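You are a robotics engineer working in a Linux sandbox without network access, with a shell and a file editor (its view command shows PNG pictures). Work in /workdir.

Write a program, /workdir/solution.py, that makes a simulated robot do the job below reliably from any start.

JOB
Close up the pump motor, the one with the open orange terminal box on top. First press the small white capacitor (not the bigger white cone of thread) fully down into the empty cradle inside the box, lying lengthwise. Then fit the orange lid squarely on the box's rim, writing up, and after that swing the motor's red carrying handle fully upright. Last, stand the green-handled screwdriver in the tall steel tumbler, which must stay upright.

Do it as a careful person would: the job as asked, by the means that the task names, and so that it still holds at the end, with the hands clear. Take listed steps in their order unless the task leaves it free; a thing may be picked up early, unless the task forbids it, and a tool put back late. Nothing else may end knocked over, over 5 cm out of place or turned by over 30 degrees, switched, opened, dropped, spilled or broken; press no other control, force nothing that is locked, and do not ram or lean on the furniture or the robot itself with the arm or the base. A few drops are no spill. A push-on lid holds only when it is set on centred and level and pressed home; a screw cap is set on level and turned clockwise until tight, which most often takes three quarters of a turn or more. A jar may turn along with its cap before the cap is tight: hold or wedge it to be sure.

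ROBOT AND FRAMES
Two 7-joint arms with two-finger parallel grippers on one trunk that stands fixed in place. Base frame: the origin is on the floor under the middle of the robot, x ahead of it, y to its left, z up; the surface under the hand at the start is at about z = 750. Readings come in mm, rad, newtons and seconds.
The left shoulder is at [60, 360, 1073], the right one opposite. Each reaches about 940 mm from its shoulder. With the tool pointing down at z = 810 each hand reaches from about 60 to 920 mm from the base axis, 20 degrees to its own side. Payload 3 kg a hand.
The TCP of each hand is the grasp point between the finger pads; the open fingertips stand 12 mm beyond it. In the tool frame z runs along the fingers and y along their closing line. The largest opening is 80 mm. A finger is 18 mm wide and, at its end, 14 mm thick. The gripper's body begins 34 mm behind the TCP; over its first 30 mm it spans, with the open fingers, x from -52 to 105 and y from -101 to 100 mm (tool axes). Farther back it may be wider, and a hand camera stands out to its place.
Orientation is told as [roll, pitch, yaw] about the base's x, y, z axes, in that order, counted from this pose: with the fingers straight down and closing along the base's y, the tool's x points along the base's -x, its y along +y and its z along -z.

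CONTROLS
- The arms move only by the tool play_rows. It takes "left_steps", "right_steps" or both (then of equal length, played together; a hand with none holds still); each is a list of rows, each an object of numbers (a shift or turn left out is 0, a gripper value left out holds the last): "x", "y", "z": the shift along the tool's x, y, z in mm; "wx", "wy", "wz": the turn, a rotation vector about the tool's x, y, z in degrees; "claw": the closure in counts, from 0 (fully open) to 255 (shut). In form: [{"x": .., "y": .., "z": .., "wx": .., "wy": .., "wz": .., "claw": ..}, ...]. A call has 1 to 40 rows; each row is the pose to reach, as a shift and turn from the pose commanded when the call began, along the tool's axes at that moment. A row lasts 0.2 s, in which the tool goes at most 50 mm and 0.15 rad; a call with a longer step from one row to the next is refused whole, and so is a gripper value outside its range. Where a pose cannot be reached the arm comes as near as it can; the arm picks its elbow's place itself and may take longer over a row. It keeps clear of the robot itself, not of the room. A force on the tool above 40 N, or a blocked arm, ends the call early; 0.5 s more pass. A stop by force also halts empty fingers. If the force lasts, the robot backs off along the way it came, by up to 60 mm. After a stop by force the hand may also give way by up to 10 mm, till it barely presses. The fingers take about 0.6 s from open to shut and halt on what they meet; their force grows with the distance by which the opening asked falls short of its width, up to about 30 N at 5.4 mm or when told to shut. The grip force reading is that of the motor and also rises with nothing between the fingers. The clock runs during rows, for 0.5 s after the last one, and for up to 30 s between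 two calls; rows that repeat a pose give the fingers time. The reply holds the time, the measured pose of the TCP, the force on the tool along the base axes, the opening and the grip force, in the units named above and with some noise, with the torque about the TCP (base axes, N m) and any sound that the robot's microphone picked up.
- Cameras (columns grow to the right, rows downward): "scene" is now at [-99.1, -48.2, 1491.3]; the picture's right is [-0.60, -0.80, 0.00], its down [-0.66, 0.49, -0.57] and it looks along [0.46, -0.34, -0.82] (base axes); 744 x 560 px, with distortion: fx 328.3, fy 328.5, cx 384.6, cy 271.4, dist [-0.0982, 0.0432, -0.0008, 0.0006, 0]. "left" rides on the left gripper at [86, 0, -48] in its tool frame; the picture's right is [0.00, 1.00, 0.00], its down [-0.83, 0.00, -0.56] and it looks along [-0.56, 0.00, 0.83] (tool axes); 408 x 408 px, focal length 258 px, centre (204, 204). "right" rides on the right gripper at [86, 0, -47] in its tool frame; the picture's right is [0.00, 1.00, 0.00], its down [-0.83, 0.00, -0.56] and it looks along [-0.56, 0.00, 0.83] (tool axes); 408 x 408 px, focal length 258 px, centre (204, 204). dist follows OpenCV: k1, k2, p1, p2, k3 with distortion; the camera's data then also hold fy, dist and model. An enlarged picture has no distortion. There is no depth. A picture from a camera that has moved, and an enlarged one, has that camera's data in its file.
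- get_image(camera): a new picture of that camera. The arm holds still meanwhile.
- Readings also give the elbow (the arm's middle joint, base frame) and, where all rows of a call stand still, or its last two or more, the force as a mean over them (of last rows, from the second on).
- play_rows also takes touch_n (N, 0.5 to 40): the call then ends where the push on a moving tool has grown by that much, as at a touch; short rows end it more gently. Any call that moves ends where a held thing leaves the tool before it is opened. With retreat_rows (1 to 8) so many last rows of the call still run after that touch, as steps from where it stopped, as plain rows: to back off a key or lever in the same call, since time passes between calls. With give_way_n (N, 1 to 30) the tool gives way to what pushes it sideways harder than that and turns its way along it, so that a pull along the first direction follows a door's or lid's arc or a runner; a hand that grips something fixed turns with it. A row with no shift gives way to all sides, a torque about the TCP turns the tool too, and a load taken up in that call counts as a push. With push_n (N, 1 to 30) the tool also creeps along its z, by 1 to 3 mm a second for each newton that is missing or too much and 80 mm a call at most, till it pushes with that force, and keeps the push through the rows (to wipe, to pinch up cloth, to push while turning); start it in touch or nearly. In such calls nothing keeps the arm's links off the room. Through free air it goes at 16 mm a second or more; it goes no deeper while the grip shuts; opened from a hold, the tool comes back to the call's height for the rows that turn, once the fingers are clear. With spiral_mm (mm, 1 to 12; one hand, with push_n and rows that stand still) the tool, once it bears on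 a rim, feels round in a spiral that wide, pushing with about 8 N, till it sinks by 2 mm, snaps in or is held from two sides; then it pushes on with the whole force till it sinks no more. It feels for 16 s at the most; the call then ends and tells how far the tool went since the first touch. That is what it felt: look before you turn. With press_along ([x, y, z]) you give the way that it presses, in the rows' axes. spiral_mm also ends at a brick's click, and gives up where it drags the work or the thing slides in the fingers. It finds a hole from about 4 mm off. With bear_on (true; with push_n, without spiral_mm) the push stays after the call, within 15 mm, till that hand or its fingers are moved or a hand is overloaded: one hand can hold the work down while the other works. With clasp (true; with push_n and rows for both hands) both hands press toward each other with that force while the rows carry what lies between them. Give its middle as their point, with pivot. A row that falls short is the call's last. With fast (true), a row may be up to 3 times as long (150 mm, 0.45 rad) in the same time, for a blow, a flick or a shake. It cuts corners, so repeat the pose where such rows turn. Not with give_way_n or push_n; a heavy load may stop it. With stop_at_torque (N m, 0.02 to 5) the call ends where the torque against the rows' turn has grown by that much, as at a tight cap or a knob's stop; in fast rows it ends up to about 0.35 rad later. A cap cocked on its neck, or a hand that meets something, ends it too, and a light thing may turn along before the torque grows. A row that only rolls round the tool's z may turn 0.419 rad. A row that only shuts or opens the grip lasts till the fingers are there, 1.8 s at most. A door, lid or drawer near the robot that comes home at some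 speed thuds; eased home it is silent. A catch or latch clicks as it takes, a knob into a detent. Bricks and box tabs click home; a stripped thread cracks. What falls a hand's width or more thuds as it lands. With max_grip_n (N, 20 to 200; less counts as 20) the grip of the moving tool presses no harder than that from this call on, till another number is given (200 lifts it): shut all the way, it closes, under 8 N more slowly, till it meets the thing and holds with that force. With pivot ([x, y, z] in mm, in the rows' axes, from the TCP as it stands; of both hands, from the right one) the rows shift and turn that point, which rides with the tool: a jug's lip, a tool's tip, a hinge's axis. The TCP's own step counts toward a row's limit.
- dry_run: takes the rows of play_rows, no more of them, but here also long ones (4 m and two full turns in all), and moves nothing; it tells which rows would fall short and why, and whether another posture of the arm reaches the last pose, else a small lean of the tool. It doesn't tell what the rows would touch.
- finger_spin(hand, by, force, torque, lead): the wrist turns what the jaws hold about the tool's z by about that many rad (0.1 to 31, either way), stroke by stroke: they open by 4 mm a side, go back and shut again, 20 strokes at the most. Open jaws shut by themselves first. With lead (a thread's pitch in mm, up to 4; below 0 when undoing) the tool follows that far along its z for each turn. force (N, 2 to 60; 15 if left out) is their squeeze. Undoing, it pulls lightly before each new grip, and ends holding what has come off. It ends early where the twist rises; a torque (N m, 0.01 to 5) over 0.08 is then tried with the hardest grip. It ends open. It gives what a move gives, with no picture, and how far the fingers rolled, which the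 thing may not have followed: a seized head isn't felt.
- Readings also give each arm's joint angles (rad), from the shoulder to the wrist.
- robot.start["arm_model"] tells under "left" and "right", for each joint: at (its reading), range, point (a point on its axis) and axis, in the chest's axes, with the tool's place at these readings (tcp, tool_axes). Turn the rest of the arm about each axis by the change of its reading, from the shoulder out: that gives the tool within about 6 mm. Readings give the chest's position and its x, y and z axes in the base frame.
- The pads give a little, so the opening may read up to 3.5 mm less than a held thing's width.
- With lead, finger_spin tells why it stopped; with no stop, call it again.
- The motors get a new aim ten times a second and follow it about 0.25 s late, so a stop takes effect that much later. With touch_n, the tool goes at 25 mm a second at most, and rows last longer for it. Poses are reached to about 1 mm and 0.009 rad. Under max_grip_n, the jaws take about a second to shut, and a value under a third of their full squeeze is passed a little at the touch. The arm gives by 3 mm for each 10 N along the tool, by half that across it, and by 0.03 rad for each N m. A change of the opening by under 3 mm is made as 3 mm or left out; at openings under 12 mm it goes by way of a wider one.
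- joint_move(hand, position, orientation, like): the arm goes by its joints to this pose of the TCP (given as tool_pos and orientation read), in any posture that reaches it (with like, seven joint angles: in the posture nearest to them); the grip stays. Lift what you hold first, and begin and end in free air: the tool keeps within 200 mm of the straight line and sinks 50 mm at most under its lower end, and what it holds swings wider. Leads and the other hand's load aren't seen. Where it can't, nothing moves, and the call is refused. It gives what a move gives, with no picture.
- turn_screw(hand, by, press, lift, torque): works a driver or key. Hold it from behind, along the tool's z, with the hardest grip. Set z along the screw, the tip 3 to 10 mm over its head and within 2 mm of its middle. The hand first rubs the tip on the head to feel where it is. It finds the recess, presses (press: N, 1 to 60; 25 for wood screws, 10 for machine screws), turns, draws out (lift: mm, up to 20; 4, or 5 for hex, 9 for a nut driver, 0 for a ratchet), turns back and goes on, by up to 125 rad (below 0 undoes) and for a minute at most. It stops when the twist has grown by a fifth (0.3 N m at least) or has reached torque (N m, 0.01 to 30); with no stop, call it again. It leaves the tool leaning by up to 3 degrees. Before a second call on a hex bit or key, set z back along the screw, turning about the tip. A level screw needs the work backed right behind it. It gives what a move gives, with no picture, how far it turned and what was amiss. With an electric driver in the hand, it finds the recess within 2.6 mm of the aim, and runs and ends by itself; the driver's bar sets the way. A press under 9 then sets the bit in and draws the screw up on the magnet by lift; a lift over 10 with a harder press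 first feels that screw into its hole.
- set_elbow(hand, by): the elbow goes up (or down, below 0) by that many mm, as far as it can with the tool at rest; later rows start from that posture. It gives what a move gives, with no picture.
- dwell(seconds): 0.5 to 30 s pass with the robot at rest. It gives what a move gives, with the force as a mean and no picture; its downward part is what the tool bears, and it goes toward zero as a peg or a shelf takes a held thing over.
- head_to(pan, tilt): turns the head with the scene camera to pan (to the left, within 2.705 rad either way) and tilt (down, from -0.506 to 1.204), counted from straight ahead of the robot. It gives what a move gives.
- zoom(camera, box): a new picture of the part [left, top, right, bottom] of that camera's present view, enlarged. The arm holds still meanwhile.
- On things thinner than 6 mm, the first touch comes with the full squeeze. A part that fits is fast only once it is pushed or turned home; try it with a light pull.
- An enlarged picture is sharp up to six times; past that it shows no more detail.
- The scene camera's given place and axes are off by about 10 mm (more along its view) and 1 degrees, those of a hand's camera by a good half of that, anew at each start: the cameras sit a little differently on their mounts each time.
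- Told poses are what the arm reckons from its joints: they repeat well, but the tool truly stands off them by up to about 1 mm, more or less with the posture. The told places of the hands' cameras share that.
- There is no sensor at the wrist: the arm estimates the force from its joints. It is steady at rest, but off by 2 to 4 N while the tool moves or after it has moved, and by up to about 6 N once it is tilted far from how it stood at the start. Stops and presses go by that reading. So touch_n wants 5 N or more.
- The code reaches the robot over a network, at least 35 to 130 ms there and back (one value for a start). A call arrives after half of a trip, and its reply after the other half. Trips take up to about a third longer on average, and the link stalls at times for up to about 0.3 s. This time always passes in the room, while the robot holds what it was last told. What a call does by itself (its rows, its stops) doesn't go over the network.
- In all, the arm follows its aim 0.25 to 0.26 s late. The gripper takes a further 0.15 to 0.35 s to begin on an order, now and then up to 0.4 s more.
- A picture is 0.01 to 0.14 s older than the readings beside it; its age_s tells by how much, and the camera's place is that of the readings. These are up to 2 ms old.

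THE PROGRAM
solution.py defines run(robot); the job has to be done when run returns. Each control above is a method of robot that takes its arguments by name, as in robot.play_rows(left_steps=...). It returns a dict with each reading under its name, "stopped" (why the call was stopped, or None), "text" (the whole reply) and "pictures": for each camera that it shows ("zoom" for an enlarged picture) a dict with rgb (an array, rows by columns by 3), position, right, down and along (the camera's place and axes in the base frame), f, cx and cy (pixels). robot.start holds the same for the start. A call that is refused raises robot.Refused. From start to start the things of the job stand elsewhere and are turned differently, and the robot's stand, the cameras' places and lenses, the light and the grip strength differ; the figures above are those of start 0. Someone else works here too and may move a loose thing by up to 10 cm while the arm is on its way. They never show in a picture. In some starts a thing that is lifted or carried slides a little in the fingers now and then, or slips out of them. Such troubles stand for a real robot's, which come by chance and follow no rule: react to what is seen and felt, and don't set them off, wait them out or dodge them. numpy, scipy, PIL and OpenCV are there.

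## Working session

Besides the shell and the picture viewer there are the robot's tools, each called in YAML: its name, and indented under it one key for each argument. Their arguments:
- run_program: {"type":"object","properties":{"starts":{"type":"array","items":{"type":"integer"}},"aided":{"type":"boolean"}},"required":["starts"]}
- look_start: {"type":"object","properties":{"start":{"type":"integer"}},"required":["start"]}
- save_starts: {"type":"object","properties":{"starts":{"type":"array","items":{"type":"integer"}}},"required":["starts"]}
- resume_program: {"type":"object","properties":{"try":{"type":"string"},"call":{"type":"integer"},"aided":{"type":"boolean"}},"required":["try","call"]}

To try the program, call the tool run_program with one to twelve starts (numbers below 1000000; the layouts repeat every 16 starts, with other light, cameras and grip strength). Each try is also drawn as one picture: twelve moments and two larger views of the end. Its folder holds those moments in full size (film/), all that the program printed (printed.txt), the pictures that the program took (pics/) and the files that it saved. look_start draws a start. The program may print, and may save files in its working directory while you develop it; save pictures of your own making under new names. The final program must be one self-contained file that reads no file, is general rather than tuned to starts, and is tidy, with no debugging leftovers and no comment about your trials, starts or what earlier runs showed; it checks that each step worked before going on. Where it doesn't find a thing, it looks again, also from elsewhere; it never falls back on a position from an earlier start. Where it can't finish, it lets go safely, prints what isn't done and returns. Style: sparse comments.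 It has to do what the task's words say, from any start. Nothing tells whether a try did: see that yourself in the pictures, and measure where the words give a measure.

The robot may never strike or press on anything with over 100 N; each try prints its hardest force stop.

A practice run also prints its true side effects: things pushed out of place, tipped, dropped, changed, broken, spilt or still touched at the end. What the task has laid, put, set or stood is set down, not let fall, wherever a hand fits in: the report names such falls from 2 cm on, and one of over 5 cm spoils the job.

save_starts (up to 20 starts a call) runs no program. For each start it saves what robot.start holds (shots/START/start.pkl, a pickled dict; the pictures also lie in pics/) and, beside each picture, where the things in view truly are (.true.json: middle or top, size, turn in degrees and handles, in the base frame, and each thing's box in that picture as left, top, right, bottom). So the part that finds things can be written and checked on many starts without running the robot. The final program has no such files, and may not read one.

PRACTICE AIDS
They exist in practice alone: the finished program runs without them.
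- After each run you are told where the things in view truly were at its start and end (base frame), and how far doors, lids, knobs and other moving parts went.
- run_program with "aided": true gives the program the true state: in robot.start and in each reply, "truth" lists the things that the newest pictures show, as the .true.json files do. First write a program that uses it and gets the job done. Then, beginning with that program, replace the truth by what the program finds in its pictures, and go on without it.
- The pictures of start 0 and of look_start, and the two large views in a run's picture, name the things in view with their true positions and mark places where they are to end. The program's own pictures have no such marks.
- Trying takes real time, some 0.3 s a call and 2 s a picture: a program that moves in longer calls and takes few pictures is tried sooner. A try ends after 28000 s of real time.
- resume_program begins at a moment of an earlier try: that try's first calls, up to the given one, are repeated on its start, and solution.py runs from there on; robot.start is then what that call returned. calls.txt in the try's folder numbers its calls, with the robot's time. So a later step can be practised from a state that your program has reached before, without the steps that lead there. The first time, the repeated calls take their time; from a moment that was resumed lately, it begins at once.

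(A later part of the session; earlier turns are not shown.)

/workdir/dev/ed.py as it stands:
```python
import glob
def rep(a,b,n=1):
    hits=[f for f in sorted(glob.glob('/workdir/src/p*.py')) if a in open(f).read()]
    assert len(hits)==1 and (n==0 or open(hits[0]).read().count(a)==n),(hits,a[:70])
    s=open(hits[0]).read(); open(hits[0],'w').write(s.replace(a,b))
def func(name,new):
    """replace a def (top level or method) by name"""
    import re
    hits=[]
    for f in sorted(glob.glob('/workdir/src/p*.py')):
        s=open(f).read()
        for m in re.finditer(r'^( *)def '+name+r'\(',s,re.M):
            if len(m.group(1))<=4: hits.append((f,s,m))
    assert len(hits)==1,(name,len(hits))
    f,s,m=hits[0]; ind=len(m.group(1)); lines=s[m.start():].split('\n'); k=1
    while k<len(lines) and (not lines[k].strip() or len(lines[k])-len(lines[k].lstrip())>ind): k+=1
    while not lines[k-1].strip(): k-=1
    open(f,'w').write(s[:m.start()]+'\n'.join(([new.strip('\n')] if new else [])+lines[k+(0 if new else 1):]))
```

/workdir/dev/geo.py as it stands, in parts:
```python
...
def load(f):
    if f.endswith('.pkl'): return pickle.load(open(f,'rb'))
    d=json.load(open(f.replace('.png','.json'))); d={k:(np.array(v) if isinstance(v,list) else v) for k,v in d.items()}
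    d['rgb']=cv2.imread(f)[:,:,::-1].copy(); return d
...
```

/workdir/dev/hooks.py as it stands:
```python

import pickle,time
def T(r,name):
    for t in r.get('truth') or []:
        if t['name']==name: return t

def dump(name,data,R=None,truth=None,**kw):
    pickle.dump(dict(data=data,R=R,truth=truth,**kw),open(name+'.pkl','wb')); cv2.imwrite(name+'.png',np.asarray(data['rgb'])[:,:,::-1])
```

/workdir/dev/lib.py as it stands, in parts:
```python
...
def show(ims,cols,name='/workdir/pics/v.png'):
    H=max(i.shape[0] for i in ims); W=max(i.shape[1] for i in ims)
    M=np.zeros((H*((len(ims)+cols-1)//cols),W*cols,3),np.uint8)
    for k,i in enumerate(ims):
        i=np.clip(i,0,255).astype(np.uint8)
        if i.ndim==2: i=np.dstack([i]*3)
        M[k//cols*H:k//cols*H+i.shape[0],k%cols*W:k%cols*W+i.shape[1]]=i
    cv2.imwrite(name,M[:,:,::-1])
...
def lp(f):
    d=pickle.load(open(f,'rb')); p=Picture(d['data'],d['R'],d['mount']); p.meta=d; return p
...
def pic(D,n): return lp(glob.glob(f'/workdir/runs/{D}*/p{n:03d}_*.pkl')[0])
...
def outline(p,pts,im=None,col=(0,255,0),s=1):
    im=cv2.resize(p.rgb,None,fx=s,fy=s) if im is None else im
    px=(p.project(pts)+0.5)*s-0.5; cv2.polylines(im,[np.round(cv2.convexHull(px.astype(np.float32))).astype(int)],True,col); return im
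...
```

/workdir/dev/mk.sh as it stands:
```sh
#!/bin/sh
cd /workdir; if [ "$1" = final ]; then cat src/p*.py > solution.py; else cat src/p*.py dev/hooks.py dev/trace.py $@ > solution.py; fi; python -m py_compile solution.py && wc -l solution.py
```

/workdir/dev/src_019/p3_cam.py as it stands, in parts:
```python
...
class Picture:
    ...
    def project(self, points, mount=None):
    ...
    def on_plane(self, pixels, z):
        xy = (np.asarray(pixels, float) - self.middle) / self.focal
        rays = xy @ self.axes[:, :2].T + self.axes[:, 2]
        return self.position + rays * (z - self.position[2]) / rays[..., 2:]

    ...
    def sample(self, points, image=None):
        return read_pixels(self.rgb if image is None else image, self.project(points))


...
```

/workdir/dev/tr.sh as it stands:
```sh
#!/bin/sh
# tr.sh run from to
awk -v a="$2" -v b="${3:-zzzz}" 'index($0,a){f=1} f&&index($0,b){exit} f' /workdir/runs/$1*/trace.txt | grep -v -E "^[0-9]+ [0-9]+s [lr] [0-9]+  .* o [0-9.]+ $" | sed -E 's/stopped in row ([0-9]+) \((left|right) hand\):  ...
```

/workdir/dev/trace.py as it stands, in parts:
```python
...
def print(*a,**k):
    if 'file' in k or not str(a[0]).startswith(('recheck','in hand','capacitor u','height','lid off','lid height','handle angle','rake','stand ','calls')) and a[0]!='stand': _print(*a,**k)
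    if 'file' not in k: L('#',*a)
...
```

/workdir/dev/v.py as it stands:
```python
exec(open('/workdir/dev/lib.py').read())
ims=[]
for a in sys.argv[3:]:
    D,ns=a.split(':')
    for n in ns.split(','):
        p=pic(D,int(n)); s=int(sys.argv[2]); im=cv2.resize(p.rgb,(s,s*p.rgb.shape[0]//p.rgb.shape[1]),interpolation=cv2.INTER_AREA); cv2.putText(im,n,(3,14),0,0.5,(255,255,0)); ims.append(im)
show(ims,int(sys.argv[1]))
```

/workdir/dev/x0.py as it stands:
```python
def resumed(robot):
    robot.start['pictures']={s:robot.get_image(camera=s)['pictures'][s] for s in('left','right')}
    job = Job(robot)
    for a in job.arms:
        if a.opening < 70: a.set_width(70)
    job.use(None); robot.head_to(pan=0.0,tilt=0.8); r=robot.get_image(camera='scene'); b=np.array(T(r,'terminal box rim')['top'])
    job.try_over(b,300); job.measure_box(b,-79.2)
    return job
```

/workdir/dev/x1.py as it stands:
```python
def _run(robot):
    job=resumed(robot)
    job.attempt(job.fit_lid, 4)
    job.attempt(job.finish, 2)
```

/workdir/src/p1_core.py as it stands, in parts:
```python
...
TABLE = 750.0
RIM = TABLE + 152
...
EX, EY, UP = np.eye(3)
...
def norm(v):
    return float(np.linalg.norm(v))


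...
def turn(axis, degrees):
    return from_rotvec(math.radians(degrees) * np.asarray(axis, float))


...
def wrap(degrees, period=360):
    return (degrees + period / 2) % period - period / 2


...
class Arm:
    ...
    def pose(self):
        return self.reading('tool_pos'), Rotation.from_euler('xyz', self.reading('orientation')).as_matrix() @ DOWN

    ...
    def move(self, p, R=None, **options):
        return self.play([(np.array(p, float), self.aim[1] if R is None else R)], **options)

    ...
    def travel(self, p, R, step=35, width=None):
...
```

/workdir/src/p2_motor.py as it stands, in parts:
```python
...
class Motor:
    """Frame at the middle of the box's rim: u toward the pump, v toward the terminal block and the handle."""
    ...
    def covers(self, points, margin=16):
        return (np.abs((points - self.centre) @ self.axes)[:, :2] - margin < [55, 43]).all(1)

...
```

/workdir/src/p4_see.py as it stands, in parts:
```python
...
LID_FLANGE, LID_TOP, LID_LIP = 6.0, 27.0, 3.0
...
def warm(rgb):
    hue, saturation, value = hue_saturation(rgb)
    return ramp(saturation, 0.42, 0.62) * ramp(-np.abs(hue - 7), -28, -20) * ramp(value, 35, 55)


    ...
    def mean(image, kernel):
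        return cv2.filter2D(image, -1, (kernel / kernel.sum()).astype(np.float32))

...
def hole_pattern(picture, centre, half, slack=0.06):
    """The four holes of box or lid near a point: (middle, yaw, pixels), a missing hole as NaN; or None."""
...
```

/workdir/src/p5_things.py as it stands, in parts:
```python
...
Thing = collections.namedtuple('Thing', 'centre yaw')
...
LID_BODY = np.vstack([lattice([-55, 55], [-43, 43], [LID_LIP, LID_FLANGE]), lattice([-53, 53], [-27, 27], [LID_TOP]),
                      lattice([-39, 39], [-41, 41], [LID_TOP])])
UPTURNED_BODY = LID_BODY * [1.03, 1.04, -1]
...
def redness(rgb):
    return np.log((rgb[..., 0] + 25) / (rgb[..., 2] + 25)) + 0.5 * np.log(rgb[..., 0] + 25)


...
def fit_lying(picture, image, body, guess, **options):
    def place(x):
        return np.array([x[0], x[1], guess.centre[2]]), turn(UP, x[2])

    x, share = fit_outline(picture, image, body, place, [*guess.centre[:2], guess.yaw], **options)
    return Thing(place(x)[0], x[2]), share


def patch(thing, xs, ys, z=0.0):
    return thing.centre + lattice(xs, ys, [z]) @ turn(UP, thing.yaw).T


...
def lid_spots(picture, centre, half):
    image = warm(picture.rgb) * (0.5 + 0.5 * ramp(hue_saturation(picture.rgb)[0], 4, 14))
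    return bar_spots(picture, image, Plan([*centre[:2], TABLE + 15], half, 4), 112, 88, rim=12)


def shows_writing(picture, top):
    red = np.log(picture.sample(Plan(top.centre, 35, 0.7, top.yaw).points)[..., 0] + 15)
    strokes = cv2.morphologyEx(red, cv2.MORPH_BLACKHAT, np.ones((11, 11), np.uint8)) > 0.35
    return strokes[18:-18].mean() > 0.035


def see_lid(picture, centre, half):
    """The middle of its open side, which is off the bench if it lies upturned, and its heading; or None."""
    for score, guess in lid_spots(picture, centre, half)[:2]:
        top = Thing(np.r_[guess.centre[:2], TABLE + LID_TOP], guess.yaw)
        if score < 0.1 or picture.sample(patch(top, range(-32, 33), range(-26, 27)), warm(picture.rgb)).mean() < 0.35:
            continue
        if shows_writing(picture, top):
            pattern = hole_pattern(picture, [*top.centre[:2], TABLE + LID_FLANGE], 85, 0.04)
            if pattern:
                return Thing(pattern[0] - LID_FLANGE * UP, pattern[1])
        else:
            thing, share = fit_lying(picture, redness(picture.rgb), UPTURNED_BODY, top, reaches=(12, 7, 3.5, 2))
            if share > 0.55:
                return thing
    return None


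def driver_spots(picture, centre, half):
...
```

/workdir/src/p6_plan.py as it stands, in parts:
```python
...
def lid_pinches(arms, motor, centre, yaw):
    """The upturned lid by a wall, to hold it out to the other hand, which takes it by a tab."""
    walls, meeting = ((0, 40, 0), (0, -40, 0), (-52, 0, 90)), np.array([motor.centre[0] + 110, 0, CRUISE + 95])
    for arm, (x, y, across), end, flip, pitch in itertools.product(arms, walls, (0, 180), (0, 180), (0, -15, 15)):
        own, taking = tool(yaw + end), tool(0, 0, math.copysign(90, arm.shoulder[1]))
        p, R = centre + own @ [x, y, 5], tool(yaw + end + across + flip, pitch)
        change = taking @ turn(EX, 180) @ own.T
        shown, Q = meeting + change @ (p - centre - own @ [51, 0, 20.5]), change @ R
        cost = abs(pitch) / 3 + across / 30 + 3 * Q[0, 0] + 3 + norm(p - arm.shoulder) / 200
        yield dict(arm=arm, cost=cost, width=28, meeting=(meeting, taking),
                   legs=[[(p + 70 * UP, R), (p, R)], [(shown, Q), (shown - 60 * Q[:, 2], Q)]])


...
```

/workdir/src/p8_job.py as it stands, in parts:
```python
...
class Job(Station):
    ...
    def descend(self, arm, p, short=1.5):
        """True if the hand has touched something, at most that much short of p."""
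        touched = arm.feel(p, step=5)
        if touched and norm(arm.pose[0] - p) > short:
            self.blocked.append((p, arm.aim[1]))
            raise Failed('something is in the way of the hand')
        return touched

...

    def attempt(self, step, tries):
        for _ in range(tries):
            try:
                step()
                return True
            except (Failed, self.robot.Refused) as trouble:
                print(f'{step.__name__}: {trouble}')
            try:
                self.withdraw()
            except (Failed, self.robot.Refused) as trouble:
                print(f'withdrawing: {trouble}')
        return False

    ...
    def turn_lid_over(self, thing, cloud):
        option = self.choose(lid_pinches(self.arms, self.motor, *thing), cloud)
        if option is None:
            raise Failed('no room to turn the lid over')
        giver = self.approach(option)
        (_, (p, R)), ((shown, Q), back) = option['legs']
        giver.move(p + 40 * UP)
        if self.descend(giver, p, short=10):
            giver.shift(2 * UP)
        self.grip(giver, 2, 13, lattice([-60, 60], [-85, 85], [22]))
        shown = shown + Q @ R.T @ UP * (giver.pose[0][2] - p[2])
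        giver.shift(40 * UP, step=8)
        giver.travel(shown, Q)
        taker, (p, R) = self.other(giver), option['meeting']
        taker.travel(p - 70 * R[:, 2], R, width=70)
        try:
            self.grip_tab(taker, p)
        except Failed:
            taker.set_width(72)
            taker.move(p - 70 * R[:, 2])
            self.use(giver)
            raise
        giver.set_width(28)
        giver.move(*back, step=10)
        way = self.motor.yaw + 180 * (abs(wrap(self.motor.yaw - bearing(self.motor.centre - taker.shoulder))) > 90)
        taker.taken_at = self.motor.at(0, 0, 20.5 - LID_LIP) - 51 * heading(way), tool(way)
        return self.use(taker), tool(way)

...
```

resume_program:
  try: "026_start128"
  call: 86
  aided: true

```text
start 128: the program ran to its end; ended at 318 s after 77 calls; force stops 1, the hardest at 40 N; side effects: none; picture: runs/035_start128/film.png
truly, at the start (base frame, mm): new capacitor middle [585.0, -54.0, 766.0], turned -105.0 degrees; capacitor cradle top [415.0, -182.0, 869.0], turned -79.0 degrees; terminal box lid middle [385.0, -5.0, 763.0], turned -94.0 degrees; terminal box rim top [429.0, -179.0, 902.0], turned -79.0 degrees; carrying handle middle [486.0, -168.0, 862.0], turned to -110.0 degrees (shut -110.0, open 0.0); green screwdriver middle [750.0, -239.0, 760.0], turned -90.0 degrees; steel tumbler middle [383.0, -504.0, 807.0], turned 90.0 degrees; pump motor middle [433.0, -197.0, 826.0], turned -79.0 degrees; lid screw middle [424.0, -362.0, 753.0], turned -68.0 degrees; lid screw middle [400.0, -355.0, 753.0], turned 2.0 degrees; thick cotton string middle [399.0, -392.0, 752.0]; white thread middle [366.0, -403.0, 751.0]; pliers handle middle [502.0, -321.0, 756.0], turned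 to -0.0 degrees (shut 0.0, open 30.0); red pliers middle [522.0, -337.0, 756.0], turned -151.0 degrees; white thread cone middle [578.0, -397.0, 777.0], turned -69.0 degrees; teal wire middle [547.0, -354.0, 760.0]
truly, at the end (base frame, mm): capacitor cradle top [415.0, -182.0, 869.0], turned -79.0 degrees; terminal box lid middle [430.0, -179.0, 912.0], turned 101.0 degrees; terminal box rim top [429.0, -179.0, 902.0], turned -79.0 degrees; carrying handle middle [486.0, -168.0, 862.0], turned to -110.0 degrees (shut -110.0, open 0.0); green screwdriver middle [750.0, -239.0, 760.0], turned -90.0 degrees; steel tumbler middle [383.0, -504.0, 807.0], turned 90.0 degrees; 14 mm wrench socket middle [449.0, -693.0, 764.0], turned 129.0 degrees; steel gear middle [463.0, -653.0, 760.0], turned -90.0 degrees; round tin middle [475.0, -672.0, 766.0], turned -90.0 degrees; yellow screwdriver middle [488.0, -760.0, 762.0], turned 3.0 degrees; 17 mm wrench socket middle [493.0, -696.0, 766.0], turned 37.0 degrees; 12 mm wrench socket middle [509.0, -660.0, 769.0], turned -90.0 degrees; combination spanner middle [478.0, -504.0, 754.0], turned -107.0 degrees; rewound stator middle [615.0, -655.0, 801.0], turned -90.0 degrees; long tie bolt middle [464.0, -468.0, 753.0], turned -126.0 degrees; thin wire offcut middle [484.0, -470.0, 757.0]
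truly, parts that move: carrying handle turns from -110 (shut) to 0 (open) degrees: -110 at the start, -110 to -110 on the way, -110 at the end; pliers handle turns from 0 (shut) to 30 (open) degrees: -0 at the start, -0 to -0 on the way, -0 at the end; motor fan turns from 0 (shut) to 360 (open) degrees: -0 at the start, -0 to -0 on the way, -0 at the end
```

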